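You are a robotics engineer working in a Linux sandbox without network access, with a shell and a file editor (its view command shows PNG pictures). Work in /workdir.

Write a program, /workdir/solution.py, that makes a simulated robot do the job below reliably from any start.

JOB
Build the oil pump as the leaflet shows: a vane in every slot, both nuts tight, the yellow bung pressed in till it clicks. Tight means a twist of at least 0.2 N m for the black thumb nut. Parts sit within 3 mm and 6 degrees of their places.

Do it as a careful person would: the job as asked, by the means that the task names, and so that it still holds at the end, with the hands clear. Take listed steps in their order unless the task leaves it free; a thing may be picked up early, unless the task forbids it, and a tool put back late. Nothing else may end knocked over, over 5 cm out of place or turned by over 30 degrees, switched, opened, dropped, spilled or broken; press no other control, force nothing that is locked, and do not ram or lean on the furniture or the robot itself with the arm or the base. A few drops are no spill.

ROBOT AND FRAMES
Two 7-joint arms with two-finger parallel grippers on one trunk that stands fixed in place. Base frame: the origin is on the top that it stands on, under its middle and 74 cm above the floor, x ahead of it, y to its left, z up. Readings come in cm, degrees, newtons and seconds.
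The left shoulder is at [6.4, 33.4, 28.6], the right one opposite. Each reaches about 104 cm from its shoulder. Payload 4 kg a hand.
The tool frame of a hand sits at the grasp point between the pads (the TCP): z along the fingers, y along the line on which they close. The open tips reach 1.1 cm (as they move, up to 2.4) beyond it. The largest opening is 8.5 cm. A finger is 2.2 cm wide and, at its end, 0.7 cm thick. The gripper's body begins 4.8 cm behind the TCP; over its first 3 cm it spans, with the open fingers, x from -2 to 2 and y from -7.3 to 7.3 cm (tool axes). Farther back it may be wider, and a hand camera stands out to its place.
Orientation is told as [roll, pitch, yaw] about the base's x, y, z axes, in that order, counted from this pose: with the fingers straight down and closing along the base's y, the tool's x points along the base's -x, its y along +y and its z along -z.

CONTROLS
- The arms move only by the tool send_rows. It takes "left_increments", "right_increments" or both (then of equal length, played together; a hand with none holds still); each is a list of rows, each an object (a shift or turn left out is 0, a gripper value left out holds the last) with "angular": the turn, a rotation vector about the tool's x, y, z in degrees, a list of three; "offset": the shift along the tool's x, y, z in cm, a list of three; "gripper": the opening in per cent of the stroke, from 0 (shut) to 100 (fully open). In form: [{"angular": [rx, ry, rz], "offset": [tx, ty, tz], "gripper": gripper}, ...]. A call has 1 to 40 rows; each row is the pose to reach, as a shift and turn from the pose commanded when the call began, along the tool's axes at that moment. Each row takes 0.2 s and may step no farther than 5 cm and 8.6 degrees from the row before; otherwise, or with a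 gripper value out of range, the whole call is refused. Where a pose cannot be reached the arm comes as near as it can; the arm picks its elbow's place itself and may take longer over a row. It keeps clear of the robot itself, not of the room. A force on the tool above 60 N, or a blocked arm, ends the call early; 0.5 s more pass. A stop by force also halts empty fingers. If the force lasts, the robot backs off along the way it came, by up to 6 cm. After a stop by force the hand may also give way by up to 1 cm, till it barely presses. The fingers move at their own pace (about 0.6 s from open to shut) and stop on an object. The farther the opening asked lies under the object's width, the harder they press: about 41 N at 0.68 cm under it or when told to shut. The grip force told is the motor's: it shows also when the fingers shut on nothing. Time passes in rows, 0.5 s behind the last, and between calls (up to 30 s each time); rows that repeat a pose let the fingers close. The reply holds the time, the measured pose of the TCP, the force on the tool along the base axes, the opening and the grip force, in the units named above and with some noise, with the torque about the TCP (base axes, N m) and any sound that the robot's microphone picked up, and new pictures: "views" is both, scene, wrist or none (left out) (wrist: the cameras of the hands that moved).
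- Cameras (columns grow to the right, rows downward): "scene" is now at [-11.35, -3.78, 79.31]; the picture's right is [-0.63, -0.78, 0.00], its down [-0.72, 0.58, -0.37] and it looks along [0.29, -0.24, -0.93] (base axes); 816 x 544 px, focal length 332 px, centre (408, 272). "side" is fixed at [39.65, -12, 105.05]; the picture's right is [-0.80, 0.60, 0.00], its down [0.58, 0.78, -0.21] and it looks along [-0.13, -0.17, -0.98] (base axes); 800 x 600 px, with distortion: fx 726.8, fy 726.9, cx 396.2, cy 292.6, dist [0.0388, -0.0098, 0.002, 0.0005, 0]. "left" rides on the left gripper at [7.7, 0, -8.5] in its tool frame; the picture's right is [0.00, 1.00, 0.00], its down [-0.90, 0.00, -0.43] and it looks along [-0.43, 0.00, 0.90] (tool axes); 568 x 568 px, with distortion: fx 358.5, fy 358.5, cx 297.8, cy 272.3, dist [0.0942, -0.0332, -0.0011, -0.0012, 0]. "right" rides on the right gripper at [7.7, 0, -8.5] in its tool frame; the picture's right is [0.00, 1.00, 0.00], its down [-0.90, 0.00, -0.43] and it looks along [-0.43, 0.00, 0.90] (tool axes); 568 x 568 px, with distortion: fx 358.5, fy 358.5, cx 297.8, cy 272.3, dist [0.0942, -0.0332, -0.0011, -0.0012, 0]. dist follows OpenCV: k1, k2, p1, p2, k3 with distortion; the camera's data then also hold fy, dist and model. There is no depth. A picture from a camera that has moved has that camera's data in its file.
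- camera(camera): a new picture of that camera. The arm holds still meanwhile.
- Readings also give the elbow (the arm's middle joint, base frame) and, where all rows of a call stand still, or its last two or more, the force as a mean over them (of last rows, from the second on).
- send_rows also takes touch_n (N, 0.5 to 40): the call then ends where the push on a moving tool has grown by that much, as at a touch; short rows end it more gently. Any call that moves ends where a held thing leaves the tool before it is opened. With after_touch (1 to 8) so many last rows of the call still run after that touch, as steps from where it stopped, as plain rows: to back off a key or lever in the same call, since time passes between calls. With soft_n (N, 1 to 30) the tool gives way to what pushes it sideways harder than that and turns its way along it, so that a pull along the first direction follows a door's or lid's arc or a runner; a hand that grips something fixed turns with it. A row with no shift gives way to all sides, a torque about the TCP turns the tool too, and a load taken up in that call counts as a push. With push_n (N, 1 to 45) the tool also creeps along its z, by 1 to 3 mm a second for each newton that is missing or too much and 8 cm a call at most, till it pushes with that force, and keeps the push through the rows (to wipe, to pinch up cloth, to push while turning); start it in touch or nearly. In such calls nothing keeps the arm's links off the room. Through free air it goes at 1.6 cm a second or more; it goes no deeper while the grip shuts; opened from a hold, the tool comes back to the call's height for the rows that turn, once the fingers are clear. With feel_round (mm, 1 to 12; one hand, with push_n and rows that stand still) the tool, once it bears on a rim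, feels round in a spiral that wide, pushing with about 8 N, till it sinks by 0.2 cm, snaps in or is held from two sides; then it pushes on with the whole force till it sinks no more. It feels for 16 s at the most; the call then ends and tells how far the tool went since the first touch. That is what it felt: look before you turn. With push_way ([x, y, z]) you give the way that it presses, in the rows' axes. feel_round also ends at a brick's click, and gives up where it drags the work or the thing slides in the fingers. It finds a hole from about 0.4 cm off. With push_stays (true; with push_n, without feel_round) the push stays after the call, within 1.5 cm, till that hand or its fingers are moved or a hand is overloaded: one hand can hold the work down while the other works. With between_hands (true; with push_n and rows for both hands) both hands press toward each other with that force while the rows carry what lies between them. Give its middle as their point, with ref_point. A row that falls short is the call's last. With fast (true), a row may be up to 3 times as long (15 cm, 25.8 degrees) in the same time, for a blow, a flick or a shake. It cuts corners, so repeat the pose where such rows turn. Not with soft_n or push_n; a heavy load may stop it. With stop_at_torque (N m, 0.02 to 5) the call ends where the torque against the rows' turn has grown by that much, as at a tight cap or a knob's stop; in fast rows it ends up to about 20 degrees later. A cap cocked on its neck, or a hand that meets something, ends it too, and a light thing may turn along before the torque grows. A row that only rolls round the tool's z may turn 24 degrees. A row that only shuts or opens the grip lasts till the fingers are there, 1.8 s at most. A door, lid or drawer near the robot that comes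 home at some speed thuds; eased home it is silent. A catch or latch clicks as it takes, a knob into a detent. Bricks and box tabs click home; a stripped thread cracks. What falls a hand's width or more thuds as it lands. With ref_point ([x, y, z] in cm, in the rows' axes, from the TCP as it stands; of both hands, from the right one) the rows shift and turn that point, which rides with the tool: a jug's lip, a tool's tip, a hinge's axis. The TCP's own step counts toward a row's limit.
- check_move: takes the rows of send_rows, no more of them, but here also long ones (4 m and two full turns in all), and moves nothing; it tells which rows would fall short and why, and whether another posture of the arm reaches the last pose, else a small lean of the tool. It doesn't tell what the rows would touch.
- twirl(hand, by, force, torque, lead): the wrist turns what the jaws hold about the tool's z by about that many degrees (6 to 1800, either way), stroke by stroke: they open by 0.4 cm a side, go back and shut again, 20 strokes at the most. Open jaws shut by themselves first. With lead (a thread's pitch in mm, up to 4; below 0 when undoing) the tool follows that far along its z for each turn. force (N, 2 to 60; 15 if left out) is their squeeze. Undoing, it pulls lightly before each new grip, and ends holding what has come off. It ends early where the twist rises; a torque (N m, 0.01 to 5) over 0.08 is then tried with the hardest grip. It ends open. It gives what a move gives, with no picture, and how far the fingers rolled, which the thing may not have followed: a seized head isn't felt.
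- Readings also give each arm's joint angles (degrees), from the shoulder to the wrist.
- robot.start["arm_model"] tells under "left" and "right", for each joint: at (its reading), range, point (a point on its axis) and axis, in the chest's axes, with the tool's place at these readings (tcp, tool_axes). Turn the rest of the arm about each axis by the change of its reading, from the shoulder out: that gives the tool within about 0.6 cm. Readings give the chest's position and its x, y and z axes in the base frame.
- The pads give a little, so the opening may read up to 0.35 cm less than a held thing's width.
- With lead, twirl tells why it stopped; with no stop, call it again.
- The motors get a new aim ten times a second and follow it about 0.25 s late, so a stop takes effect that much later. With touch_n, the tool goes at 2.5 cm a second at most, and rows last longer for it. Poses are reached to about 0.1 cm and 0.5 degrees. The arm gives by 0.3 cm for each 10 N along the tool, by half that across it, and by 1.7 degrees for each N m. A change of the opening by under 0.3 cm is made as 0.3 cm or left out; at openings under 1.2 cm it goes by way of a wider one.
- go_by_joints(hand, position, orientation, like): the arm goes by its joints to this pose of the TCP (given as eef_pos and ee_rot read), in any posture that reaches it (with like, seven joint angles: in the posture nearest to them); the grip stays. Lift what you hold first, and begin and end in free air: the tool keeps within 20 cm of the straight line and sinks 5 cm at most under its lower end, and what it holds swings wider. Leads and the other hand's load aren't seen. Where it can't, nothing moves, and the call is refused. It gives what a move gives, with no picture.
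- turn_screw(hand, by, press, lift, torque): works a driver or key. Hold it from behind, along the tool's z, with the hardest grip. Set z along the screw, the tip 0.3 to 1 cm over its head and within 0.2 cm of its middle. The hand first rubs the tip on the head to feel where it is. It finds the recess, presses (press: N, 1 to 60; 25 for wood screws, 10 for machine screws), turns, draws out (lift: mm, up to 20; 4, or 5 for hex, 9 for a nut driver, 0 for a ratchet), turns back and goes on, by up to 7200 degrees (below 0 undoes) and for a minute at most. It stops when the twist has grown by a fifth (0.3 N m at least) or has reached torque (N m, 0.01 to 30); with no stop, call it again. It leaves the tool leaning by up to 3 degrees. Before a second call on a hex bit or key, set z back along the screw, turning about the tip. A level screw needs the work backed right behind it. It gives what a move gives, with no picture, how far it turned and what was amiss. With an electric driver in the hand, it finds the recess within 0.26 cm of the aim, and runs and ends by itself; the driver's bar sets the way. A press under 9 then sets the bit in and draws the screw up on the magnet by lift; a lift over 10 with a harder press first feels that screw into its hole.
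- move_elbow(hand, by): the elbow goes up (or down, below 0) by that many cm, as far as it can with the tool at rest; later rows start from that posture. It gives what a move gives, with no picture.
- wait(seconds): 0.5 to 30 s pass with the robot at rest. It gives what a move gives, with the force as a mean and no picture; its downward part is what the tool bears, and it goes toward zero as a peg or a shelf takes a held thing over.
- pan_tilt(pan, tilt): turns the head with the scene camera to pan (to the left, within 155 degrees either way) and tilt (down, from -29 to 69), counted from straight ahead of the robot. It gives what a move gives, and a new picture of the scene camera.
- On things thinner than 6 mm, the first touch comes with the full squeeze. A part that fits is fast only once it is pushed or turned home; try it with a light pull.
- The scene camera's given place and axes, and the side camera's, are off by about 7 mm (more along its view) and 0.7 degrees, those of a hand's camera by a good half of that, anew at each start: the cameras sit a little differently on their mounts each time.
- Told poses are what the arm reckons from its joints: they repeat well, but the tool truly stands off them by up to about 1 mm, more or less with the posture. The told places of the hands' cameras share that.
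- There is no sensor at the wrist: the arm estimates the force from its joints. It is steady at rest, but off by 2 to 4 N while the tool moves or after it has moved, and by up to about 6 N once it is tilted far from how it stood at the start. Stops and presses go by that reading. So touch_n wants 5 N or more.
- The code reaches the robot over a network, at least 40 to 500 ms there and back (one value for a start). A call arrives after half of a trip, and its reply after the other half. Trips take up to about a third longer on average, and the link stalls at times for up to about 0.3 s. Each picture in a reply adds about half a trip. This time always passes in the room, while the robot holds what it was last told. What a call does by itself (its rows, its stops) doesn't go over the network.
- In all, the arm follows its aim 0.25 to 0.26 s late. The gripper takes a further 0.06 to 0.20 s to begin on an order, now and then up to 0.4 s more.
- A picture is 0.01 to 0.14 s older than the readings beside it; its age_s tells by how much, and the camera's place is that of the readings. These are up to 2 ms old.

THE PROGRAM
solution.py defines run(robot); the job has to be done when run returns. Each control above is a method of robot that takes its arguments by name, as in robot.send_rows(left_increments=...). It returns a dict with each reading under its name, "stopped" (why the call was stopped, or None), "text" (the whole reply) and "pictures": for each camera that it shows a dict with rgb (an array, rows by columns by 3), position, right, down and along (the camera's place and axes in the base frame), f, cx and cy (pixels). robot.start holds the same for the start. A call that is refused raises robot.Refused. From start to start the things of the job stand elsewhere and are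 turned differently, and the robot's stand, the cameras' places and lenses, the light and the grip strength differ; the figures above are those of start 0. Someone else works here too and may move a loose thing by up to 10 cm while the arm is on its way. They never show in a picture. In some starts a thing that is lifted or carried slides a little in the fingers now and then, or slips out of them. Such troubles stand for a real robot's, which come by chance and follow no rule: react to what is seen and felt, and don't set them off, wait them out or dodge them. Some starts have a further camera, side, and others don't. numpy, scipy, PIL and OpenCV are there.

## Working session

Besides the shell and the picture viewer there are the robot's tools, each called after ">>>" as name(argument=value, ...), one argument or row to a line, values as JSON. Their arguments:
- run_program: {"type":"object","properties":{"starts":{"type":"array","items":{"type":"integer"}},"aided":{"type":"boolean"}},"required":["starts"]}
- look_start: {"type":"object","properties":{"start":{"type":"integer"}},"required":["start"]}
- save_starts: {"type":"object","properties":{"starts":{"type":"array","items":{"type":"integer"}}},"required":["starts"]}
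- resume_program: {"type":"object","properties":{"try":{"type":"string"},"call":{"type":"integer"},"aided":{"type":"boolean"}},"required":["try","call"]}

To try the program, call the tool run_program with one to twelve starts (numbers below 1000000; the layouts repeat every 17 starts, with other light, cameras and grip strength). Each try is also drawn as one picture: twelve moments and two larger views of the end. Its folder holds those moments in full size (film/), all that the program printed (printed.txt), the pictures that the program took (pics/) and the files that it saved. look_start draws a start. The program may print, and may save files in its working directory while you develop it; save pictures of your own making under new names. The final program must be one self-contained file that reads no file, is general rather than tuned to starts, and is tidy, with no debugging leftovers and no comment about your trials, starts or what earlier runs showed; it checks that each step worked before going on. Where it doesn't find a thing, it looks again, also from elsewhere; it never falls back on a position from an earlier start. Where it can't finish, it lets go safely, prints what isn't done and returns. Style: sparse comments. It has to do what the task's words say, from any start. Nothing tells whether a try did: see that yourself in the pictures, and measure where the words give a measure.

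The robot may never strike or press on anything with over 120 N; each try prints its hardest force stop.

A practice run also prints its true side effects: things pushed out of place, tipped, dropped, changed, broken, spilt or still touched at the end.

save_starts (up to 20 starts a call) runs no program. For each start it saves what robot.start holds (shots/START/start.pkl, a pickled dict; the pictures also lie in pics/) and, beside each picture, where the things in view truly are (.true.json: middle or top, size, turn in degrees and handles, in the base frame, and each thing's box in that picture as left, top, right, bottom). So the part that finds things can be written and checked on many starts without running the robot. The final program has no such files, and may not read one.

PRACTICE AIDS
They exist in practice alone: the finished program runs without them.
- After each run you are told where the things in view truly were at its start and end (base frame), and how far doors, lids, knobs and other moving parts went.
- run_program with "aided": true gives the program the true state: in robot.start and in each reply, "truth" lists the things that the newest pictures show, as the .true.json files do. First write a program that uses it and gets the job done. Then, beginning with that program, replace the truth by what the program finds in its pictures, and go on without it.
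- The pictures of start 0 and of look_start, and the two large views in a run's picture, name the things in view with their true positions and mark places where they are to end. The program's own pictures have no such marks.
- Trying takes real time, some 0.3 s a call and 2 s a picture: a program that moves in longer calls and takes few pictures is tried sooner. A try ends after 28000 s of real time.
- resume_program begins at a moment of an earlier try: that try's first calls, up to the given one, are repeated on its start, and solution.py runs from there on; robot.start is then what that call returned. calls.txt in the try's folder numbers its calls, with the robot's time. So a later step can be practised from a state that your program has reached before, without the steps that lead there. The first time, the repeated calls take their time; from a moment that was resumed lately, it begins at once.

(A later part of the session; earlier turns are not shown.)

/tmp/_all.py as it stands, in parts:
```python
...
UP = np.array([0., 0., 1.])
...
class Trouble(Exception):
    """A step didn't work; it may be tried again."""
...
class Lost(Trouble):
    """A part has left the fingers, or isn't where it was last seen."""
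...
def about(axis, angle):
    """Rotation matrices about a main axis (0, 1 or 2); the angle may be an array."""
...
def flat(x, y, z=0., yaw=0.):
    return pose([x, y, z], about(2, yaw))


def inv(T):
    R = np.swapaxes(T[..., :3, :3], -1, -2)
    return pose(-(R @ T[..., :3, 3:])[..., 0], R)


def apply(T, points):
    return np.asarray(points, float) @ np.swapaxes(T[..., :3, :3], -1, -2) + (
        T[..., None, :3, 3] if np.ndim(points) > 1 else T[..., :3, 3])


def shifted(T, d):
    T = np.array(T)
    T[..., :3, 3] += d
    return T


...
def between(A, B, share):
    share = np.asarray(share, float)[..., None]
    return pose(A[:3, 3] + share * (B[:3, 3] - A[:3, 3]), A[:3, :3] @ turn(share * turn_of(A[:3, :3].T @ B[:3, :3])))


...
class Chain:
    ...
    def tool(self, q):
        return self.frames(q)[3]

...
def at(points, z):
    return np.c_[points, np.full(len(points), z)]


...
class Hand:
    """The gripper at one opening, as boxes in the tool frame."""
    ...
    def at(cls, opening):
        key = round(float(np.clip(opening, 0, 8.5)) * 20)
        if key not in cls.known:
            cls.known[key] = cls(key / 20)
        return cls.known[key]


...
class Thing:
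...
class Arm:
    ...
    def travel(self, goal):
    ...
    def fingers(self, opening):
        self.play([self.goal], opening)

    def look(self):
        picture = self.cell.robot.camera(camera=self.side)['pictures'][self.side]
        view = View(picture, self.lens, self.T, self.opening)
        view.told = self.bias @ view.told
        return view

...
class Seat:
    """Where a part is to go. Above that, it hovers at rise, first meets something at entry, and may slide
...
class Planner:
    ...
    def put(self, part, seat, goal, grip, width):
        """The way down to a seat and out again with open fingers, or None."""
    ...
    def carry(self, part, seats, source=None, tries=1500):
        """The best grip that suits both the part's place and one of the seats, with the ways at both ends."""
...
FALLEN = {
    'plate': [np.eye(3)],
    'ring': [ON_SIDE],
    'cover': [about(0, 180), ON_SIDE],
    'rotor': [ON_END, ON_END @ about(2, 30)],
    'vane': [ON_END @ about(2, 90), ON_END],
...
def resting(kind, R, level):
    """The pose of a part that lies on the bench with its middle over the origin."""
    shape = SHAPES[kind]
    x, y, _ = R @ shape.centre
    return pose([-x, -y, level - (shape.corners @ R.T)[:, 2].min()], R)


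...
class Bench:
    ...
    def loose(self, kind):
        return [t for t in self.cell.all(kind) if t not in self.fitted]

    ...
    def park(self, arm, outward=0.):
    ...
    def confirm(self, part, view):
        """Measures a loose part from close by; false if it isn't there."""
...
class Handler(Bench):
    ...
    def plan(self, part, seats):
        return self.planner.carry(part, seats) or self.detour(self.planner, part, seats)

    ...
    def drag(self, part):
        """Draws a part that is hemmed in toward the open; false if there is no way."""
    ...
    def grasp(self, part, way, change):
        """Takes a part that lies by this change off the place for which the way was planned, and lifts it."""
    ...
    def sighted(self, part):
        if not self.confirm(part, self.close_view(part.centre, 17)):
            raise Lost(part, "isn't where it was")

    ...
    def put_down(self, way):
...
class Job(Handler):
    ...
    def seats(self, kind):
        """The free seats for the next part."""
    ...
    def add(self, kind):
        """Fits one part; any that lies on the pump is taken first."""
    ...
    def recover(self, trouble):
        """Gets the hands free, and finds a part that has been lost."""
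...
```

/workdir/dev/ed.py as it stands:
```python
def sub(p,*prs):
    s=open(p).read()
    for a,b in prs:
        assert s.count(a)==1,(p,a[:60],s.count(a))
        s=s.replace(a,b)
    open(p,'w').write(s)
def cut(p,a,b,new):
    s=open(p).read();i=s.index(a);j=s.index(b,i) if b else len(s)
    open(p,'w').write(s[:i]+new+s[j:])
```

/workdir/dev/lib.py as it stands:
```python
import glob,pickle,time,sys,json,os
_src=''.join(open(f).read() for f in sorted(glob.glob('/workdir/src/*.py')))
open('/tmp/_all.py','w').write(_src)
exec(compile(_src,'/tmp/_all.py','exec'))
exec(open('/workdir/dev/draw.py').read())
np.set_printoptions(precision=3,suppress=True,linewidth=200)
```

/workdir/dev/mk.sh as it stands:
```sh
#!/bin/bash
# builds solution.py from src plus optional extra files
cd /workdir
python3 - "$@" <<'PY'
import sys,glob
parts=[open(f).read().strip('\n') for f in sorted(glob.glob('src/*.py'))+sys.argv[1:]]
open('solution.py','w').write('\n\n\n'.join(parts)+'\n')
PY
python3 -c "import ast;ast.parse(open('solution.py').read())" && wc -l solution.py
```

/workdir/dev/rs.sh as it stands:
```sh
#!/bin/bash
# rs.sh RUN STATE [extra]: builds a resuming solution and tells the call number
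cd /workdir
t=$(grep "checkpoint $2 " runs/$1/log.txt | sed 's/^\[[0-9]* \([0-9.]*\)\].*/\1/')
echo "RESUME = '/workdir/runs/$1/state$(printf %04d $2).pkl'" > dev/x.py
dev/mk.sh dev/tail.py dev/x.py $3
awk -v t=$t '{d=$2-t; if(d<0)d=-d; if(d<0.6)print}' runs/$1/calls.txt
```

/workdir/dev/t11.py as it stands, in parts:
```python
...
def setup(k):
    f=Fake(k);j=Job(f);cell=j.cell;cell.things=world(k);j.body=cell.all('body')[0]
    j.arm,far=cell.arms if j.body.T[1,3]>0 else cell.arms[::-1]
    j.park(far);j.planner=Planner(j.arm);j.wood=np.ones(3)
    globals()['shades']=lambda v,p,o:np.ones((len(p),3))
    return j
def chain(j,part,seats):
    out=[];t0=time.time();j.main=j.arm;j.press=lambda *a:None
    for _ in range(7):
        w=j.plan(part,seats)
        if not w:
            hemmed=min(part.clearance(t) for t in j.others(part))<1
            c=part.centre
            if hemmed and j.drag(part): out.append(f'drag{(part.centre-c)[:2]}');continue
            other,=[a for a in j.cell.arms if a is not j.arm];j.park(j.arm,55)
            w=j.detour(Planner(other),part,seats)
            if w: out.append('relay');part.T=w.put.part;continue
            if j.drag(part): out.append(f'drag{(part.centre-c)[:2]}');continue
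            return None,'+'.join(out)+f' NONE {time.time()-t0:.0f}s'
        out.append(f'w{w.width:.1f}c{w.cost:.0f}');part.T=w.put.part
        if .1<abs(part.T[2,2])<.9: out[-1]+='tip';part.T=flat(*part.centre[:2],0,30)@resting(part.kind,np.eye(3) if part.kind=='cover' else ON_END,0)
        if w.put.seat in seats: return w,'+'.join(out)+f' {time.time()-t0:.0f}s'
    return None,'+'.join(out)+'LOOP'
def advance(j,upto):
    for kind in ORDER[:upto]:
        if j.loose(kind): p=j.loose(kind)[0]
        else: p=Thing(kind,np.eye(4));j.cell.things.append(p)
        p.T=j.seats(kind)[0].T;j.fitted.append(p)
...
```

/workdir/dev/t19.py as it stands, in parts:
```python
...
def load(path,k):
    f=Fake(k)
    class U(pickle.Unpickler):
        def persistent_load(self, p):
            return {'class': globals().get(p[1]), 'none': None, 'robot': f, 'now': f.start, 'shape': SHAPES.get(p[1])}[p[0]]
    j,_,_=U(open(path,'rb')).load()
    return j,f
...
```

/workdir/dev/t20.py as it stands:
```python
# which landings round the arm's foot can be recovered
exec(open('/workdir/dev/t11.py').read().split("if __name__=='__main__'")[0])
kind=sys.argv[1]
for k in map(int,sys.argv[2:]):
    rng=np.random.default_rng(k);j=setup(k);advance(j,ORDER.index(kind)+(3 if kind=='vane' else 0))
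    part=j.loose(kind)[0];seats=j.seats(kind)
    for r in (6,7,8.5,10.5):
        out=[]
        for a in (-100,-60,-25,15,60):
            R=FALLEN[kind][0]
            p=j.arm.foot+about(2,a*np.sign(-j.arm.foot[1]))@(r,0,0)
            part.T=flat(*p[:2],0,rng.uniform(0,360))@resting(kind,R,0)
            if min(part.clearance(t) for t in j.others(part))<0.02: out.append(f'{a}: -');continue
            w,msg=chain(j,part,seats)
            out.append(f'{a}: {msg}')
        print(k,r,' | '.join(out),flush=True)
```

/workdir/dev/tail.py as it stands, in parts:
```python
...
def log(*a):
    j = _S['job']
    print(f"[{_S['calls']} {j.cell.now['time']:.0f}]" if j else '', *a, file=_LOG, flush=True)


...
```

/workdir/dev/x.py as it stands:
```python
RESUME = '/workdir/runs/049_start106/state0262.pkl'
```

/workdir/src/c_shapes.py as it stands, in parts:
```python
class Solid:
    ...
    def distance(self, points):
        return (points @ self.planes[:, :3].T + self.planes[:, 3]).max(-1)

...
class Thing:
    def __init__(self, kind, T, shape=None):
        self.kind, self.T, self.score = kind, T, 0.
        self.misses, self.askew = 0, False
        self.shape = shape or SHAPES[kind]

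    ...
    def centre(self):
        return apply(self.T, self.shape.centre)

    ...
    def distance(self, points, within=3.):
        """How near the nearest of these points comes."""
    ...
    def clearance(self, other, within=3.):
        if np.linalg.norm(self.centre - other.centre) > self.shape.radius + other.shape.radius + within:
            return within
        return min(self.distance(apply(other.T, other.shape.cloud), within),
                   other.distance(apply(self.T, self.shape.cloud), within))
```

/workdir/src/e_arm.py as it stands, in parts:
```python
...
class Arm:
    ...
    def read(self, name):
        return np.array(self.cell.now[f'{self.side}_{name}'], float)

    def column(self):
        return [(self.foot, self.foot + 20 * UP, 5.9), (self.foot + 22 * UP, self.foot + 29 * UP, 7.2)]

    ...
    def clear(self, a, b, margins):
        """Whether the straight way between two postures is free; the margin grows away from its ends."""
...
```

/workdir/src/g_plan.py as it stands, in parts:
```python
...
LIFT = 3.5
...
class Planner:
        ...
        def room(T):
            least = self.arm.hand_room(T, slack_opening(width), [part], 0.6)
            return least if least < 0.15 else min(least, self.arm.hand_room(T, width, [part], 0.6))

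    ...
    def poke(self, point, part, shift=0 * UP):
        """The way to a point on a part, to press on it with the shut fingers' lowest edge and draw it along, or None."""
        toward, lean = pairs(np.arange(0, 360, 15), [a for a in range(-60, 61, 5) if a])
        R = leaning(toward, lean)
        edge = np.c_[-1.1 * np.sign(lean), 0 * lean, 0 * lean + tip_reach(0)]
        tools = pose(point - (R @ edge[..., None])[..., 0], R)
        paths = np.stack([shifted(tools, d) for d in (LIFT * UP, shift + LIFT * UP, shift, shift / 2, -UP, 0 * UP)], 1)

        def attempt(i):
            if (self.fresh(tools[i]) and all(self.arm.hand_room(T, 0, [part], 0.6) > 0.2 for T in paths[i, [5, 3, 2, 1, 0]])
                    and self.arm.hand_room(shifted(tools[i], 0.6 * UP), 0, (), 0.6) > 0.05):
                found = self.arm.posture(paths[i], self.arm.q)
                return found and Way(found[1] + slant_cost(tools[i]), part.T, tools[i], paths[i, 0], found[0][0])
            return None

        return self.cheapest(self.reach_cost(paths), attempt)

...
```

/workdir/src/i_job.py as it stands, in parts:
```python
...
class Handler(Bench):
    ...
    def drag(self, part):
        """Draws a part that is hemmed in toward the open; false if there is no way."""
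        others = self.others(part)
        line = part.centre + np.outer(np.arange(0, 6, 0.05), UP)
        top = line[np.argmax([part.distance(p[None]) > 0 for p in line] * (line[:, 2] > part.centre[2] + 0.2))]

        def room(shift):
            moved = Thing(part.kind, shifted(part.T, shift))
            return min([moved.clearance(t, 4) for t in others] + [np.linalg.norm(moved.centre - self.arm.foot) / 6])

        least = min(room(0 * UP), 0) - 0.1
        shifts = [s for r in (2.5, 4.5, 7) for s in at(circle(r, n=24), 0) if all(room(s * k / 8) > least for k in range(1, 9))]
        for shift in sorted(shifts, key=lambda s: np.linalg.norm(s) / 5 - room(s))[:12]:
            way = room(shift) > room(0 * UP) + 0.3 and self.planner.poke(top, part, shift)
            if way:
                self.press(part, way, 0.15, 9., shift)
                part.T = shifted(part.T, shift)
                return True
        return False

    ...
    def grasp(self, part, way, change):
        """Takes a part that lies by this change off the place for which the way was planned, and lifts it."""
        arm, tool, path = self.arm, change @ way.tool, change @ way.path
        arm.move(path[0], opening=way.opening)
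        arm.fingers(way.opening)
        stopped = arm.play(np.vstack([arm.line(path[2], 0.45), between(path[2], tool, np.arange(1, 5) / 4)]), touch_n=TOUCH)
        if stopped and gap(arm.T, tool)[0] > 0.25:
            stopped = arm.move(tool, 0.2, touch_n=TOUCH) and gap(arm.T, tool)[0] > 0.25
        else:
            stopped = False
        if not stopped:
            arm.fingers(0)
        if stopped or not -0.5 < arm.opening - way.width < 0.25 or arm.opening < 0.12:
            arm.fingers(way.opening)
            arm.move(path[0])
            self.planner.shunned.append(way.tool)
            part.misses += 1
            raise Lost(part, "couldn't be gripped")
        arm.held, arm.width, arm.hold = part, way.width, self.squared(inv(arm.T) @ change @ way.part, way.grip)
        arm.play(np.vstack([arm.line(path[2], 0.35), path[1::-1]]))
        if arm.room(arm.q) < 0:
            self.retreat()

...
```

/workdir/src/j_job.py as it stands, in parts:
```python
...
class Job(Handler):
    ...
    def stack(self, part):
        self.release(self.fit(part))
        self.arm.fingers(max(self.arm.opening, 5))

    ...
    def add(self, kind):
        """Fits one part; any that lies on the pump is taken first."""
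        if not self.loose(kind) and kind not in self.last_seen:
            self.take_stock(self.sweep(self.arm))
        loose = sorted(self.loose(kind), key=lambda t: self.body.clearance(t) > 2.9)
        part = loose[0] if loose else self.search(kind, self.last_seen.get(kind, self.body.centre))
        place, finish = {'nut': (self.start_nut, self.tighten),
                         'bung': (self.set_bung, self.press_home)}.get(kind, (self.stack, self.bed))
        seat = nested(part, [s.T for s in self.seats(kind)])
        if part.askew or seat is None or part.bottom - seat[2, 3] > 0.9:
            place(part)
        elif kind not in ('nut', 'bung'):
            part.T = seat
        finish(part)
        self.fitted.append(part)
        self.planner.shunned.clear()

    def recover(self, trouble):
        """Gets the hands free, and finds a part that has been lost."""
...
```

```bash
cd /workdir && cat runs/050_start106/log.txt | cut -c1-520
```

```text
[265 706] -10 normal 45 0 right hand would fall short: row 20, 21 (row 20: the arm would meet the robot's body; short by 0.5 cm and 0.0 degrees; no clear posture reaches the last pose from here)
[266 715] -10 under 50 180 right hand would fall short: row 20, 21 (row 20: the arm would meet the robot's body; short by 0.5 cm and 0.0 degrees; no clear posture reaches the last pose from here)
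[267 720] -10 side 40 90 right hand would fall short: row 18, 19, 20, 21 (row 18: the arm would meet the robot's body; short by 0.4 cm and 0.0 degrees; no clear posture reaches the last pose from here)
[268 722] -10 side 55 90 right hand would fall short: row 19, 20, 21 (row 19: the arm would meet the robot's body; short by 0.3 cm and 0.0 degrees; no clear posture reaches the last pose from here)
[271 735] -10 side 55 -90 right hand would fall short: row 20, 21 (row 20: the arm would meet the robot's body; short by 0.5 cm and 0.0 degrees; no clear posture reaches the last pose from here)
[272 737] -10 side 40 -90 right hand would fall short: row 18, 19, 20, 21 (row 18: the arm would meet the robot's body; short by 0.3 cm and 0.0 degrees; no clear posture reaches the last pose from here)
[275 755] -70 normal 45 0 right hand would fall short: row 20, 21 (row 20: the arm would meet the robot's body; short by 0.5 cm and 0.0 degrees; no clear posture reaches the last pose from here)
[278 768] -70 under 50 180 right hand would fall short: row 20, 21 (row 20: the arm would meet the robot's body; short by 0.4 cm and 0.0 degrees; no clear posture reaches the last pose from here)
[279 772] -70 side 40 90 right hand would fall short: row 18, 19, 20, 21 (row 18: the arm would meet the robot's body; short by 0.3 cm and 0.0 degrees; no clear posture reaches the last pose from here)
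[280 775] -70 side 55 90 right hand would fall short: row 20, 21 (row 20: the arm would meet the robot's body; short by 0.5 cm and 0.0 degrees; no clear posture reaches the last pose from here)
[283 788] -70 side 55 -90 right hand would fall short: row 20, 21 (row 20: the arm would meet the robot's body; short by 0.5 cm and 0.0 degrees; no clear posture reaches the last pose from here)
[284 791] -70 side 40 -90 right hand would fall short: row 18, 19, 20, 21 (row 18: the arm would meet the robot's body; short by 0.3 cm and 0.0 degrees; no clear posture reaches the last pose from here)
[284 791] end cpu 2 fitted 7
```

```bash
cd /workdir && cp -r src /tmp/src_049 && grep -n "def distance" -A12 src/c_shapes.py | tail -16 && cat > /tmp/e.py <<'E'
exec(open('dev/ed.py').read())
sub('src/e_arm.py',
('''        return [(self.foot, self.foot + 20 * UP, 5.9), (self.foot + 22 * UP, self.foot + 29 * UP, 7.2)]''',
'''        return [(self.foot + low * UP, self.foot + high * UP, r) for low, high, r in ((0, 5, 4.9), (9, 20, 5.9), (22, 29, 7.2))]'''))
sub('src/g_plan.py',
('''        paths = np.stack([shifted(tools, d) for d in (LIFT * UP, shift + LIFT * UP, shift, shift / 2, -UP, 0 * UP)], 1)
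''','''        above = LIFT * UP + shift / 4
        paths = np.stack([shifted(tools, d) for d in (above, shift + LIFT * UP, shift, shift / 2, above / 2, -UP, 0 * UP)], 1)
'''),
('''for T in paths[i, [5, 3, 2, 1, 0]])''','''for T in paths[i, [6, 4, 3, 2, 1, 0]])'''))
sub('src/i_job.py',
('''        line = part.centre + np.outer(np.arange(0, 6, 0.05), UP)
        top = line[np.argmax([part.distance(p[None]) > 0 for p in line] * (line[:, 2] > part.centre[2] + 0.2))]

''','''
        def crest(aside):
            line = part.centre + aside + np.outer(np.arange(0, 6, 0.05), UP)
            return line[np.argmax([part.distance(p[None]) > 0 for p in line] * (line[:, 2] > part.centre[2] + 0.2))]

'''),
('''        for shift in sorted(shifts, key=lambda s: np.linalg.norm(s) / 5 - room(s))[:12]:
            way = room(shift) > room(0 * UP) + 0.3 and self.planner.poke(top, part, shift)
            if way:
''','''        shifts = sorted([s for s in shifts if room(s) > room(0 * UP) + 0.3], key=lambda s: np.linalg.norm(s) / 5 - room(s))
        cloud = (apply(part.T, part.shape.corners) - part.centre) * (1, 1, 0)
        for share, shift in itertools.product((0, 0.7), shifts[:12]):
            way = self.planner.poke(crest(share * cloud[np.argmax(cloud @ shift)]), part, shift)
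            if way:
'''),
('''        self.planner.shunned.clear()
        raise Trouble(f'no way to grip''','''        self.planner.shunned.clear()
        part.tries += 1
        raise Trouble(f'no way to grip'''))
sub('src/c_shapes.py',('self.misses, self.askew = 0, False','self.misses, self.tries, self.askew = 0, 0, False'))
sub('src/j_job.py',('key=lambda t: self.body.clearance(t) > 2.9)','key=lambda t: (t.tries, self.body.clearance(t) > 2.9))'))
E
python3 /tmp/e.py; sed -i 's/for r in (6,7,8.5,10.5)/for r in (5.5,6,6.5,7,7.5)/; s/for a in (-100,-60,-25,15,60)/for a in (-100,-80,-60,-25,0,15,50,70)/' dev/t20.py
(timeout 570 python3 dev/t20.py vane 4 > /tmp/a.txt 2>&1 &  timeout 570 python3 dev/t20.py vane 0 > /tmp/b.txt 2>&1; wait); cat /tmp/a.txt /tmp/b.txt | sed 's/\[[^]]*\]//g; s/ [0-9]*s |/ |/g'
```

```text
29-def edge(a, b, n1, n2, step=0.25):
30-    """Rows of point, direction, two face normals, length and whether the edge shows as a crease."""
--
261:    def distance(self, points, within=3.):
262-        """How near the nearest of these points comes."""
263-        points, least = apply(inv(self.T), points), within
264-        points = points[((points > self.shape.low - within) & (points < self.shape.high + within)).all(1)]
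265-        for solid in self.shape.solids if len(points) else ():
266-            near = points[((points > solid.low - least) & (points < solid.high + least)).all(1)]
267-            if len(near):
268-                least = min(least, solid.distance(near).min())
269-        return least
270-
271-    def clearance(self, other, within=3.):
272-        if np.linalg.norm(self.centre - other.centre) > self.shape.radius + other.shape.radius + within:
273-            return within
4 5.5 -100: - | -80:  NONE | -60: - | -25: - | 0: - | 15: - | 50: - | 70: -
4 6 -100: drag+w1.1c11+w0.5c5 | -80: drag+drag+drag+drag+w2.3c8+w1.1c9+w0.5c5 | -60: - | -25: - | 0: - | 15: drag+w1.1c11+w0.5c5 | 50:  NONE | 70: drag+w1.1c10+w0.5c7 5s
4 6.5 -100: w2.3c10+w1.1c9+w0.5c5 | -80: drag+w2.3c10+w1.1c9+w0.5c5 | -60: w1.1c12+w1.1c9+w0.5c5 | -25: drag+w1.1c10+w0.5c5 | 0: w2.3c11+w1.1c9+w0.5c5 | 15: w1.1c10+w0.5c5 | 50: - | 70: -
4 7 -100: w2.3c10+w1.1c9+w0.5c5 | -80: w2.3c10+w1.1c9+w0.5c5 | -60: drag+drag+drag+w2.3c10+w1.1c9+w0.5c5 | -25: drag+drag+w1.1c9+w0.5c5 | 0: drag+w1.1c11+w0.5c5 | 15: w1.1c11+w0.5c5 | 50: - | 70: -
4 7.5 -100: w2.3c10+w1.1c9+w0.5c5 | -80: w2.3c13+w1.1c9+w0.5c5 | -60: drag+drag+drag+w1.1c9+w0.5c5 | -25: drag+w2.3c11+w1.1c9+w0.5c5 | 0: w1.1c10+w0.5c6 | 15: w1.1c10+w0.5c5 | 50: - | 70: -
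0 5.5 -100: - | -80: - | -60: - | -25: - | 0: - | 15: - | 50: - | 70: -
0 6 -100: drag+w2.3c10+w1.1c9+w0.5c6 | -80: drag+w2.3c10+w1.1c9+w0.5c6 | -60: - | -25: - | 0: - | 15: - | 50: - | 70: -
0 6.5 -100: w1.1c11+w0.5c6 | -80: w2.3c10+w1.1c9+w0.5c6 | -60: w1.1c10+w0.5c6 | -25: - | 0: - | 15: - | 50: w1.1c10+w0.5c6 | 70: w1.1c10+w0.5c6 1s
0 7 -100: drag+w2.3c10+w1.1c9+w0.5c6 | -80: drag+w1.1c10+w0.5c6 | -60: drag+w2.3c12+w1.1c9+w0.5c6 | -25: - | 0: - | 15: - | 50: w1.1c10+w0.5c6 | 70: w2.3c10+w1.1c9+w0.5c6 4s
0 7.5 -100: drag+w1.1c8+w1.1c9+w0.5c6 | -80: w1.1c10+w0.5c6 | -60: drag+w2.3c10+w1.1c9+w0.5c6 | -25: - | 0: - | 15: - | 50: w2.3c10+w1.1c9+w0.5c6 | 70: w2.3c10+w1.1c9+w0.5c6 5s
```

```bash
cd /workdir && echo "Thing.tries = 0" >> dev/tail.py && cat > dev/xc.py <<'E'
def experiment(j):
    arm = j.arm
    for r, bearings in ((6.0, (5, 15, -5, -90)), (6.2, (-90, -100, -80))):
        part = sorted(j.loose('vane'), key=lambda t: -t.centre[1])[0]
        spots = [arm.foot + about(2, b) @ (r, 0, 0) for b in bearings]
        stops = [Seat(flat(*s[:2], 0, yaw) @ resting('vane', FALLEN['vane'][0], j.cell.level), LIFT, 0, 1.2, j.cell.level + 0.02)
                 for s in spots for yaw in range(0, 360, 30)]
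        try:
            way = j.planner.carry(part, stops)
            log('placing', way and way.put.part[:3, 3])
            if way:
                arm.fingers(way.opening)
                arm.travel(way.q)
                before = part.T
                j.confirm(part, arm.look())
                j.grasp(part, way, part.T @ inv(before))
                j.put_down(way.put)
                try:
                    j.sighted(part)
                except Lost as e:
                    j.recover(e)
                    part = j.cell.things[-1]
                log('lies at', part.centre, np.linalg.norm((part.centre - arm.foot)[:2]))
                if j.drag(part):
                    j.recover(Lost(part, 'dragged'))
        except Trouble as e:
            j.recover(e)
        for _ in range(4):
            try:
                j.add('vane')
                break
            except Trouble as e:
                j.recover(e)
E
dev/rs.sh 049_start106 183 dev/xc.py
```

```text
2785 solution.py
173 464.3 s send_rows
```

>>> resume_program(
  try="049_start106",
  call=173,
)

```text
start 106: the program ran to its end; ended at 831 s after 156 calls; force stops 0; side effects: none; picture: runs/051_start106/film.png
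truly, at the start (base frame, cm): port plate middle [20.0, -72.5, 2.2], turned 90.0 degrees; port plate middle [11.0, -72.5, 2.2], turned 90.0 degrees; pump rotor middle [8.7, -52.7, 1.2], turned 46.0 degrees; cam ring middle [30.7, -73.6, 1.2], turned 82.0 degrees; pump vane middle [18.5, -25.2, 1.8], turned -180.0 degrees; pump vane middle [18.5, -21.0, 1.8], turned -180.0 degrees; pump vane middle [18.5, -16.8, 1.8], turned -180.0 degrees; pump vane middle [11.0, -25.2, 1.8], turned -180.0 degrees; pump vane middle [11.0, -21.0, 1.8], turned -180.0 degrees; pump vane middle [11.0, -16.8, 1.8], turned -180.0 degrees; pump cover middle [16.6, -58.6, 0.9], turned 97.0 degrees; black thumb nut middle [17.6, -11.4, 0.8], turned 80.0 degrees; black thumb nut middle [25.7, -32.7, 0.8], turned -42.0 degrees; priming bung middle [28.3, -38.7, 1.0], turned -138.0 degrees
truly, at the end (base frame, cm): port plate middle [20.0, -72.5, 2.2], turned 90.0 degrees; port plate middle [16.5, -46.0, 3.1], turned 90.0 degrees; pump rotor middle [16.5, -46.0, 4.6], turned 31.0 degrees; cam ring middle [16.5, -46.0, 4.6], turned -90.0 degrees; pump vane middle [16.5, -47.6, 4.6], turned 90.0 degrees; pump vane middle [16.5, -44.4, 4.6], turned 91.0 degrees; pump vane middle [17.9, -46.8, 4.6], turned 151.0 degrees; pump vane middle [17.8, -45.2, 4.6], turned -149.0 degrees; pump vane middle [15.1, -45.2, 4.6], turned 149.0 degrees; pump vane middle [15.1, -46.8, 4.6], turned 30.0 degrees; pump cover middle [16.6, -58.6, 0.9], turned 97.0 degrees; black thumb nut middle [17.6, -11.4, 0.8], turned 80.0 degrees; black thumb nut middle [25.7, -32.7, 0.8], turned -42.0 degrees; priming bung middle [28.3, -38.7, 1.0], turned -138.0 degrees; pump leaflet middle [-13.4, -39.8, 13.3], turned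 98.0 degrees; spares box right side middle [30.9, 23.3, 0.2], turned to 0.0 degrees (shut 90.0, open 0.0)
truly, parts that move: spares box right side turns from 90 (shut) to 0 (open) degrees: 0 at the start, 0 to 0 on the way, 0 at the end; spares box inner wall turns from 90 (shut) to 0 (open) degrees: 0 at the start, 0 to 0 on the way, 0 at the end; spares box wall top turns from 90 (shut) to 0 (open) degrees: -0 at the start, -0 to -0 on the way, -0 at the end; spares box left front ear turns from 90 (shut) to 0 (open) degrees: -0 at the start, -0 to -0 on the way, -0 at the end; spares box right back ear turns from 90 (shut) to 0 (open) degrees: 0 at the start, 0 to 0 on the way, 0 at the end
```

```bash
cd /workdir && cat runs/051_start106/log.txt | grep -v "register\|settle\|  hold\|lower" | cut -c1-150
```

```text
[183 460] placing [  6.   -37.85   0.29]
[186 479]   confirm 33 vane True 0.61 [-0.04  0.    0.   -0.   -0.01  0.12]
[191 488]   held vane 1.12 37.2 [ 0.03  0.   -0.01  0.    0.21  0.  ]
[193 492]    lost at [ 13.33 -17.95  16.71] go_by_joints 0.0 stopped (right hand): the held thing left the tool; the commanded pose is now the measure
[193 492] !! call Lost the vane slipped out of the fingers
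[193 492] ** recover the vane slipped out of the fingers
[200 509]   suspects [34, 35, 36] [ 13. -18.] [(array([ 13.7, -18. ,   1.2]), 0, np.float64(0.64)), (array([ 16.5, -20.7,   1.1]), 90, np.float64(0.29
[208 532]   suspects [37, 38, 39] [ 14. -18.] [(array([ 13.6, -18. ,   1.2]), 0, np.float64(0.54)), (array([ 16.7, -20.1,   0.6]), 90, np.float64(0.33
[208 532]   found vane [ 13.62 -18.     1.19] 0 0.54 
[208 532] == checkpoint 208 vane
[208 532] plan vane final cost 7.0 lean 40 drop 1.36 open 1.90 cpu 1
[211 554]   confirm 40 vane True 0.72 [ 0.    0.05  0.02 -0.02 -0.01  0.13]
[216 563]   held vane 0.48 34.0 [ 0.    0.   -0.02  0.   -0.01  0.  ]
[233 599]   sight 42 vane True 0.32 [0. 0. 0. 0. 0. 0.] z 3.4
[233 599] placing [  6.   -38.05   0.29]
[236 608]   confirm 43 vane True 0.54 [0.02 0.02 0.   0.   0.   1.53]
[241 616]   held vane 1.08 37.5 [-0.04 -0.   -0.01  0.    0.2  -0.  ]
[255 650]   confirm 45 vane True 0.42 [-0.04  0.19  0.   -0.   -0.   11.07]
[255 650] lies at [  6.18 -38.99   0.3 ] 5.990250316453435
[258 656]    call send_rows stopped:  ["right hand out of reach, approached as far as the arm can: row 2 (row 2: the arm would meet the robot's body; 
[259 658]    call send_rows stopped:  ["right hand out of reach, approached as far as the arm can: row 4 (row 4: the arm would meet the robot's body; 
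[262 665]   press None
[262 665]   drag True
[262 665] ** recover the vane dragged
[269 683]   suspects [46, 47, 48] [  6. -41.] [(array([  6.1, -39. ,   0.3]), 90, np.float64(0.68)), (array([ 18.3, -42.4,   4.3]), 64, np.float64(0.3
[278 710]   suspects [49, 50, 51] [  6. -39.] [(array([  6.1, -38.9,   0.3]), 90, np.float64(0.66))] cpu 2 []
[278 710]   found vane [  6.11 -38.95   0.29] 90 0.66 
[278 710] == checkpoint 278 vane
[278 710] plan vane STOP cost 11.3 lean 45 drop 0.00 open 2.46 cpu 1
[286 725]    call send_rows stopped:  ["right hand out of reach, approached as far as the arm can: row 9 (row 9: the arm would meet the robot's body; 
[286 725] !! travel Trouble the arm was stopped on its way: None
[286 725] ** recover the arm was stopped on its way: None
[294 735] == checkpoint 294 vane
[294 735] plan vane STOP cost 11.2 lean -45 drop 0.00 open 2.46 cpu 1
[304 753]   confirm 52 vane True 0.46 [-0.05  0.01  0.   -0.01 -0.    0.55]
[309 762]    call send_rows stopped:  ["right hand out of reach, approached as far as the arm can: row 4 (row 4: the arm would meet the robot's body; 
[309 762]   held vane 1.08 37.1 [-0.05 -0.    0.14  0.    0.1  -0.  ]
[319 785] plan vane final cost 6.4 lean 45 drop 1.58 open 1.90 cpu 0
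[324 805]   confirm 54 vane True 0.71 [-0.01  0.02  0.01 -0.   -0.01 -0.53]
[329 814]   held vane 0.48 34.0 [-0.02  0.   -0.02  0.   -0.01  0.  ]
[339 830]   sight 56 vane True 0.54 [0. 0. 0. 0. 0. 0.] z 3.4
[339 830] end cpu 27 fitted 9
```

```bash
cd /workdir && grep -n "call send_rows" runs/051_start106/log.txt | cut -c1-330; sed -n '75,135p' runs/051_start106/calls.txt | cut -c1-220 | tail -5; grep -n "out of reach" -r runs/051_start106/*.txt | grep -v log.txt | cut -c1-300 | head
```

```text
28:[258 656]    call send_rows stopped:  ["right hand out of reach, approached as far as the arm can: row 2 (row 2: the arm would meet the robot's body; "] F [ 1.5 -0.9  1.1] M [ 0.27 -0.01  0.34]
29:[259 658]    call send_rows stopped:  ["right hand out of reach, approached as far as the arm can: row 4 (row 4: the arm would meet the robot's body; "] F [ 1.5 -1.   1.1] M [0.28 0.01 0.34]
38:[286 725]    call send_rows stopped:  ["right hand out of reach, approached as far as the arm can: row 9 (row 9: the arm would meet the robot's body; "] F [-0.3 -0.1  1.4] M [ 0.16 -0.11 -0.03]
44:[309 762]    call send_rows stopped:  ["right hand out of reach, approached as far as the arm can: row 4 (row 4: the arm would meet the robot's body; "] F [ 2.3 -1.2 -1.4] M [0.26 0.15 0.21]
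131 346.2 s go_by_joints
132 352.4 s go_by_joints
133 352.8 s camera
134 354.6 s send_rows
135 355.6 s send_rows
```

```bash
cd /workdir && ls runs/051_start106/ | head -60 | tr '\n' ' '; cat > /tmp/s.py <<'E'
exec(open('/workdir/dev/t19.py').read().split("if __name__=='__main__':\n    j,f=load")[0])
Thing.tries=0
j,f=load('/workdir/runs/051_start106/state0278.pkl',4)
other,=[a for a in j.cell.arms if a is not j.arm];j.park(other)
arm=j.arm;part=j.loose('vane')[0]
d=pickle.load(open('/workdir/runs/051_start106/v045_confirm.pkl','rb'))
def prof(T,w):
    c=apply(T,Hand.at(w).cloud);r=np.linalg.norm((c-arm.foot)[:,:2],axis=1)
    return [(z,round(r[(c[:,2]>z)&(c[:,2]<z+2)].min(),1)) for z in range(0,26,2) if ((c[:,2]>z)&(c[:,2]<z+2)).any()]
T0=part.T
part.T=[T for k,T,h in d['things'] if k=='vane' and T[2,3]<1][0]
def press(part,way,depth,force,shift):
    print('shift',shift,'tool',way.tool[:3,3],way.tool[:3,2],way.tool[:3,0]);
    for s in (0,.5,1): print(prof(between(way.hover,way.tool,s),0))
j.press=press;j.drag(part);part.T=T0
w=j.plan(part,j.seats('vane'))
print(w.tool[:3,3],w.tool[:3,2],w.tool[:3,0],w.opening)
for T in w.path: print(prof(T,w.opening))
j.planner.shunned.append(w.tool)
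w=j.plan(part,j.seats('vane'))
print(w.tool[:3,3],w.tool[:3,2],w.tool[:3,0],w.opening)
for T in w.path: print(prof(T,w.opening))
E
python3 /tmp/s.py 2>&1 | sed 's/np.float64//g; s/[()]//g'
```

```text
calls.txt film film.png log.txt pics printed.txt solution.py state0208.pkl state0278.pkl state0294.pkl v033_confirm.pkl v034_close.pkl v035_close.pkl v036_close.pkl v037_close.pkl v038_close.pkl v039_close.pkl v040_confirm.pkl v041_hold.pkl v042_sight.pkl v043_confirm.pkl v044_hold.pkl v045_close.pkl v045_confirm.pkl v046_close.pkl v047_close.pkl v048_close.pkl v049_close.pkl v050_close.pkl v051_close.pkl v052_confirm.pkl v053_hold.pkl v054_confirm.pkl v055_hold.pkl v056_sight.pkl shift [-0.  -2.5  0. ] tool [  6.42 -40.63   3.05] [-0.35  0.61 -0.71] [-0.35  0.61  0.71]
[4, 5.8, 6, 6.0, 8, 7.5, 10, 8.4, 12, 10.5, 14, 11.4, 16, 9.4, 18, 7.0, 20, 7.6, 22, 11.3, 24, 20.0]
[2, 5.5, 4, 5.6, 6, 7.2, 8, 8.1, 10, 10.0, 12, 11.1, 14, 9.1, 16, 6.7, 18, 7.3, 20, 11.0, 22, 12.7, 24, 21.5]
[0, 5.5, 2, 5.2, 4, 6.8, 6, 7.8, 8, 9.3, 10, 11.1, 12, 10.8, 14, 6.4, 16, 7.0, 18, 10.7, 20, 12.4, 22, 20.9]
[  6.55 -40.64   2.59] [-0.18  0.68 -0.71] [-0.18  0.68  0.71] 2.46
[2, 6.6, 4, 5.1, 6, 5.9, 8, 7.3, 10, 8.9, 12, 10.7, 14, 11.6, 16, 7.3, 18, 6.8, 20, 7.6, 22, 12.3, 24, 21.0]
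[2, 5.1, 4, 5.4, 6, 7.2, 8, 8.2, 10, 9.9, 12, 11.6, 14, 9.2, 16, 6.8, 18, 7.4, 20, 11.4, 22, 13.1, 24, 21.7]
[0, 6.3, 2, 5.1, 4, 6.5, 6, 7.3, 8, 9.5, 10, 11.6, 12, 11.6, 14, 6.8, 16, 7.0, 18, 11.4, 20, 13.1, 22, 21.0]
[0, 5.1, 2, 5.4, 4, 7.3, 6, 8.2, 8, 10.2, 10, 11.6, 12, 9.2, 14, 6.8, 16, 7.4, 18, 11.4, 20, 20.3, 22, 22.0]
[  6.55 -40.64   2.59] [-0.18  0.68 -0.71] [ 0.18 -0.68 -0.71] 2.46
[2, 6.6, 4, 5.1, 6, 5.9, 8, 7.3, 10, 8.9, 12, 10.7, 14, 9.2, 16, 9.6, 18, 11.9, 20, 16.9, 22, 19.0, 24, 21.0]
[2, 5.1, 4, 5.4, 6, 7.2, 8, 8.2, 10, 9.9, 12, 10.4, 14, 9.2, 16, 11.1, 18, 16.2, 20, 18.3, 22, 20.3, 24, 21.7]
[0, 6.3, 2, 5.1, 4, 6.5, 6, 7.3, 8, 9.5, 10, 10.8, 12, 9.2, 14, 10.4, 16, 11.9, 18, 17.6, 20, 19.7, 22, 21.0]
[0, 5.1, 2, 5.4, 4, 7.3, 6, 8.2, 8, 10.2, 10, 10.4, 12, 9.2, 14, 11.1, 16, 16.2, 18, 18.3, 20, 20.3, 22, 22.0]
```

```bash
cd /workdir && cat > /tmp/e.py <<'E'
exec(open('dev/ed.py').read())
sub('src/i_job.py',
('''            if way:
                self.press(part, way, 0.15, 9., shift)
''','''            if way:
                self.planner.shunned.append(way.tool)
                self.press(part, way, 0.15, 9., shift)
'''))
E
python3 /tmp/e.py; sed -n '/def drag/,/return False/p' src/i_job.py
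(timeout 570 python3 dev/t11.py L 0 8 14 16 1 4 5 7 > /tmp/a.txt 2>&1 &  timeout 570 python3 dev/t11.py L 12 15 2 3 6 9 10 11 13 > /tmp/b.txt 2>&1; wait); cat /tmp/a.txt /tmp/b.txt | cut -c1-260
```

```text
    def drag(self, part):
        """Draws a part that is hemmed in toward the open; false if there is no way."""
        others = self.others(part)

        def crest(aside):
            line = part.centre + aside + np.outer(np.arange(0, 6, 0.05), UP)
            return line[np.argmax([part.distance(p[None]) > 0 for p in line] * (line[:, 2] > part.centre[2] + 0.2))]

        def room(shift):
            moved = Thing(part.kind, shifted(part.T, shift))
            return min([moved.clearance(t, 4) for t in others] + [np.linalg.norm(moved.centre - self.arm.foot) / 6])

        least = min(room(0 * UP), 0) - 0.1
        shifts = [s for r in (2.5, 4.5, 7) for s in at(circle(r, n=24), 0) if all(room(s * k / 8) > least for k in range(1, 9))]
        shifts = sorted([s for s in shifts if room(s) > room(0 * UP) + 0.3], key=lambda s: np.linalg.norm(s) / 5 - room(s))
        cloud = (apply(part.T, part.shape.corners) - part.centre) * (1, 1, 0)
        for share, shift in itertools.product((0, 0.7), shifts[:12]):
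            way = self.planner.poke(crest(share * cloud[np.argmax(cloud @ shift)]), part, shift)
            if way:
                self.planner.shunned.append(way.tool)
                self.press(part, way, 0.15, 9., shift)
                part.T = shifted(part.T, shift)
                return True
        return False
0 vane [18.5 -6.8] w0.5c7 2s; vane [ 11.  -15.2] w0.5c8 2s; vane [ 11. -11.] w0.5c7 1s; vane [11.  -6.8] w0.5c8 1s; bung [-4.9 -6.4]  NONE 16s
8 vane [18.5 -6.8] w0.5c7 2s; vane [ 11.  -15.2] w0.5c8 2s; vane [ 11. -11.] w0.5c7 1s; vane [11.  -6.8] w0.5c8 1s
14 vane [18.5 -6.8] w0.5c7 2s; vane [ 11.  -15.2] w0.5c8 2s; vane [ 11. -11.] w0.5c7 1s; vane [11.  -6.8] w0.5c8 1s; cover [  9.9 -45.6] w5.4c8 0s
16 vane [18.5 -6.8] w0.5c7 2s; vane [ 11.  -15.2] w0.5c8 2s; vane [ 11. -11.] w0.5c7 1s; vane [11.  -6.8] w0.5c8 1s; cover [  5.3 -16.6] w6.8c5+w5.4c6 3s; bung [ 26.96 -13.1 ] w2.0c6+w2.0c5 6s
1 vane [ 11.  -25.2] w0.5c8 3s; vane [ 11. -21.] w0.5c7 2s; vane [ 11.  -16.8] w0.5c8 2s; cover [  8.6 -45.1] w2.8c11+w5.4c4 2s
4 vane [ 11.  -25.2] w0.5c8 3s; vane [ 11. -21.] w0.5c7 2s; vane [ 11.  -16.8] w0.5c8 2s
5 vane [ 11.  -25.2] w0.5c8 3s; vane [ 11. -21.] w0.5c7 2s; vane [ 11.  -16.8] w0.5c8 2s
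7 vane [ 11.  -25.2] w0.5c8 3s; vane [ 11. -21.] w0.5c7 2s; vane [ 11.  -16.8] w0.5c8 2s
12 vane [ 11.  -25.2] w0.5c8 3s; vane [ 11. -21.] w0.5c7 2s; vane [ 11.  -16.8] w0.5c8 2s
15 vane [ 11.  -25.2] w0.5c8 3s; vane [ 11. -21.] w0.5c7 2s; vane [ 11.  -16.8] w0.5c8 2s
2 
3 
6 cover [ 9.1 43.1] w6.8c7+w5.4c3 5s
9 
10 
11 
13 
```

```bash
cd /workdir && grep -E "bung" runs/047_start85/log.txt | cut -c1-150; grep -n "def world" -A25 dev/t7.py | cut -c1-200; grep -o '"priming bung[^}]*' shots/0/pics/*.true.json | cut -c1-260 | head -3
```

```text
[20 42]  seek bung [(array([-5.1, -6.5,  1. ]), 0, np.float64(0.77))]
[493 1285] == checkpoint 493 bung
[493 1285] plan NONE bung [-5.06 -6.46  1.07] 0
[498 1302]   confirm 79 bung True 0.84 [ 0.11 -0.05 -0.    0.   -0.    0.  ]
[530 1379]   held bung 2.02 27.3 [-0.03  0.   -0.01  0.   -0.1   0.  ]
[539 1401] !! add Lost the bung has been moved into the open
[539 1401] ** recover the bung has been moved into the open
[554 1439]   found bung [12.1   3.6   1.06] 0 0.86 
[554 1439] == checkpoint 554 bung
[554 1439] plan bung final cost 4.4 lean 35 drop 0.00 open 3.40 cpu 0
[557 1454]   confirm 93 bung True 0.83 [-0.03  0.08 -0.01 -0.   -0.01  0.  ]
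[562 1464]   held bung 1.94 26.5 [-0.03  0.    0.    0.    0.09  0.  ]
[573 1487]   sight 95 bung True 0.82 [ 0.    0.02 -0.35 -0.06 -0.02  0.  ] z 7.05
4:def world(k):
5-    out={}
6-    for f in glob.glob(f'/workdir/shots/{k}/pics/*.true.json'):
7-        for t in json.load(open(f))['things']:
8-            if t['name'] in NAMES: out[(t['name'],tuple(t['centre']))]=t
9-    th=[]
10-    for t in out.values():
11-        kind=NAMES[t['name']];R=about(2,t['yaw'])@about(1,t.get('tilt',0));th.append(Thing(kind,pose(np.array(t['centre'])-R@SHAPES[kind].centre,R)))
12-        if not t.get('tilt'): th[-1].T[2,3]=t['foot_top_z'][0]
13-    p=[t for t in th if t.kind=='plate'];c=(p[0].T[:3,3]+p[1].T[:3,3])/2;s=np.sign(c[1])
14-    b=flat(18.5,51,0,-90) if s>0 else flat(16.5,c[1]+26.5,0,90)
15-    th+=[Thing('body',b),Thing('unions',b),*[Thing('stand',flat(*t.T[:2,3],0,90)) for t in p],Thing('board',flat(*c[:2],0,90)),Thing('block',b@flat(25.6,-15.5,0,90))]+[Thing('rack',b@flat(25,y)) fo
16-    if not any(t.kind=='leaflet' for t in th): th.append(Thing('leaflet',b@flat(1,27)))
17-    return th
18-if __name__=='__main__':
19-  for k in map(int,sys.argv[1:]):
20-    f=Fake(k);cell=Cell(f);cell.things=world(k);body=cell.all('body')[0]
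21-    arm,far=cell.arms if body.T[1,3]>0 else cell.arms[::-1]
22-    far.travel(far.posture([pose(far.foot+(32,0,40),leaning(180,0))],far.q)[0][0])
23-    P=Planner(arm);B=body.T;out=[]
24-    def seat(z,fall,floor,x=0,a=0,sweep=0): return Seat(B@flat(0,0,z,a)@flat(x,0),STUD_TOP+1.1-z,0,fall,floor,sweep)
25-    slots=[seat(3.4,1.6,5.8,SLOT,a) for a in range(0,360,60)];studs=[seat(8.2,0,7.7+.5,4,a,90) for a in(0,180)]
26-    todo={kd:cell.all(kd) for kd in FACES}
27-    for kind,seats in [('plate',[seat(2.8,1.6,2.8)]),('rotor',[seat(3.4,1.2,3.4)]),('ring',[seat(3.4,1.6,3.4)])]+[('vane',slots)]*6+[('plate',[seat(5.8,1,5.8)]),('cover',[seat(6.4,.8,6.4)]),('nut',
28-        if not todo[kind]: out.append(kind+' missing');continue
29-        part=todo[kind].pop(0);t0=time.time();w=P.carry(part,seats);t1=time.time()
shots/0/pics/000_left.true.json:"priming bung", "centre": [-4.9, -6.4, 1.0], "size": [2.0, 2.0, 2.0], "yaw": -148.0, "tilt": 0, "foot_top_z": [0.0, 2.0]
shots/0/pics/000_right.true.json:"priming bung", "centre": [-4.9, -6.4, 1.0], "size": [2.0, 2.0, 2.0], "yaw": -148.0, "tilt": 0, "foot_top_z": [0.0, 2.0]
shots/0/pics/000_scene.true.json:"priming bung", "centre": [-4.9, -6.4, 1.0], "size": [2.0, 2.0, 2.0], "yaw": -148.0, "tilt": 0, "foot_top_z": [0.0, 2.0], "box": [397, 371, 406, 380]
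```

```bash
cd /workdir && cat > /tmp/s.py <<'E'
exec(open('/workdir/dev/t19.py').read().split("if __name__=='__main__':\n    j,f=load")[0])
Thing.tries=0
for old in (0,1):
    if old: Arm.column=lambda self:[(self.foot, self.foot + 20 * UP, 5.9), (self.foot + 22 * UP, self.foot + 29 * UP, 7.2)]
    j=setup(0);advance(j,13);part=j.loose('bung')[0]
    print(old,'offline',chain(j,part,j.seats('bung'))[1],[(t.kind,t.T[:2,3]) for t in j.cell.things if t.kind in('leaflet','pot')])
    j,f=load('/workdir/runs/047_start85/state0493.pkl',0)
    other,=[a for a in j.cell.arms if a is not j.arm];j.park(other);part=j.loose('bung')[0]
    print(old,'state',chain(j,part,j.seats('bung'))[1],[(t.kind,t.T[:2,3]) for t in j.cell.things if t.kind in('leaflet','pot')],flush=True)
E
python3 /tmp/s.py
```

```text
0 offline  NONE 15s [('leaflet', array([-10.5, -35. ]))]
0 state  NONE 5s [('leaflet', array([-13.03, -35.37])), ('pot', array([-18.01,   2.02]))]
1 offline  NONE 14s [('leaflet', array([-10.5, -35. ]))]
1 state  NONE 5s [('leaflet', array([-13.03, -35.37])), ('pot', array([-18.01,   2.02]))]
```

```bash
cd /workdir && sed -i 's/            w=j.detour(Planner(other),part,seats)/            j.arm=other;w=j.detour(Planner(other),part,seats);j.arm=j.main/' dev/t11.py && python3 /tmp/s.py; cat dev/chaos.py
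```

```text
0 offline  NONE 17s [('leaflet', array([-10.5, -35. ]))]
0 state  NONE 6s [('leaflet', array([-13.03, -35.37])), ('pot', array([-18.01,   2.02]))]
1 offline  NONE 17s [('leaflet', array([-10.5, -35. ]))]
1 state  NONE 5s [('leaflet', array([-13.03, -35.37])), ('pot', array([-18.01,   2.02]))]
# test harness: lets parts fall on the way, to exercise the recovery
_grasp = Job.grasp
_rng = None


def _chaotic(self, part, way, change):
    global _rng
    _grasp(self, part, way, change)
    _rng = _rng or np.random.default_rng(int(abs(self.body.T[0, 3] * 1e6)) % 9973)
    dropped = _S.setdefault('dropped', {})
    key = len(self.fitted)
    if dropped.get(key, 0) < 1 and _rng.uniform() < CHAOS.get(part.kind, 0):
        dropped[key] = dropped.get(key, 0) + 1
        arm = self.arm
        to = unit((self.body.centre - part.centre) * (1, 1, 0)) * _rng.uniform(0, 6) + _rng.normal(0, 1.2, 3) * (1, 1, 0) + _rng.uniform(0, 4) * UP
        T = shifted(arm.goal, to)
        if arm.posture([T]) and arm.hand_room(T, arm.width + 2) > 1:
            arm.move(shifted(arm.goal, to * 0.6), 1.)
            arm.held = None
            arm.play(between(arm.goal, T, np.arange(1, 4) / 3), arm.width + 1.5)
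        else:
            arm.held = None
            arm.fingers(arm.width + 1.5)
        part.T = arm.T @ arm.hold
        log('   CHAOS', part.kind, part.centre)
        raise Lost(part, 'chaos')


Job.grasp = _chaotic
CHAOS = dict(plate=.4, rotor=.6, ring=.6, vane=.25, cover=.7, nut=.5, bung=.7)
```

```bash
cd /workdir && awk '{n=substr($1,2)+0} n>=493 && n<=556' runs/047_start85/log.txt | cut -c1-150; grep -n "chain" dev/t19.py | head; sed -n '/^def chain/,/LOOP/p' dev/t11.py
```

```text
[493 1285]   tight 0.1
[493 1285] == checkpoint 493 bung
[493 1285] plan NONE bung [-5.06 -6.46  1.07] 0
[498 1302]   confirm 79 bung True 0.84 [ 0.11 -0.05 -0.    0.   -0.    0.  ]
[520 1346] pots [array([-18.01,   2.02])]
[530 1379]   held bung 2.02 27.3 [-0.03  0.   -0.01  0.   -0.1   0.  ]
[534 1389]    settle [-0.05  0.01  2.59] [-0.05  0.04 -0.  ] [0.05 0.09 0.2 ]
[535 1392]   lower 0.02 [-0.4 -1.3 -3.9]
[539 1401]   relay True
[539 1401] !! add Lost the bung has been moved into the open
[539 1401] ** recover the bung has been moved into the open
[547 1421]   suspects [87, 88, 89] [12.  4.] [(array([12.1,  3.6,  1.1]), 0, np.float64(0.85))] cpu 1 []
[554 1439]   suspects [90, 91, 92] [12.  4.] [(array([12.1,  3.6,  1.1]), 0, np.float64(0.86))] cpu 1 []
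[554 1439]   found bung [12.1   3.6   1.06] 0 0.86 
[554 1439] == checkpoint 554 bung
[554 1439] plan bung final cost 4.4 lean 35 drop 0.00 open 3.40 cpu 0
24:    _, elbow, wrist, _ = arm.chain.frames(q[:, :, 1])
def chain(j,part,seats):
    out=[];t0=time.time();j.main=j.arm;j.press=lambda *a:None
    for _ in range(7):
        w=j.plan(part,seats)
        if not w:
            hemmed=min(part.clearance(t) for t in j.others(part))<1
            c=part.centre
            if hemmed and j.drag(part): out.append(f'drag{(part.centre-c)[:2]}');continue
            other,=[a for a in j.cell.arms if a is not j.arm];j.park(j.arm,55)
            j.arm=other;w=j.detour(Planner(other),part,seats);j.arm=j.main
            if w: out.append('relay');part.T=w.put.part;continue
            if j.drag(part): out.append(f'drag{(part.centre-c)[:2]}');continue
            return None,'+'.join(out)+f' NONE {time.time()-t0:.0f}s'
        out.append(f'w{w.width:.1f}c{w.cost:.0f}');part.T=w.put.part
        if .1<abs(part.T[2,2])<.9: out[-1]+='tip';part.T=flat(*part.centre[:2],0,30)@resting(part.kind,np.eye(3) if part.kind=='cover' else ON_END,0)
        if w.put.seat in seats: return w,'+'.join(out)+f' {time.time()-t0:.0f}s'
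    return None,'+'.join(out)+'LOOP'
```

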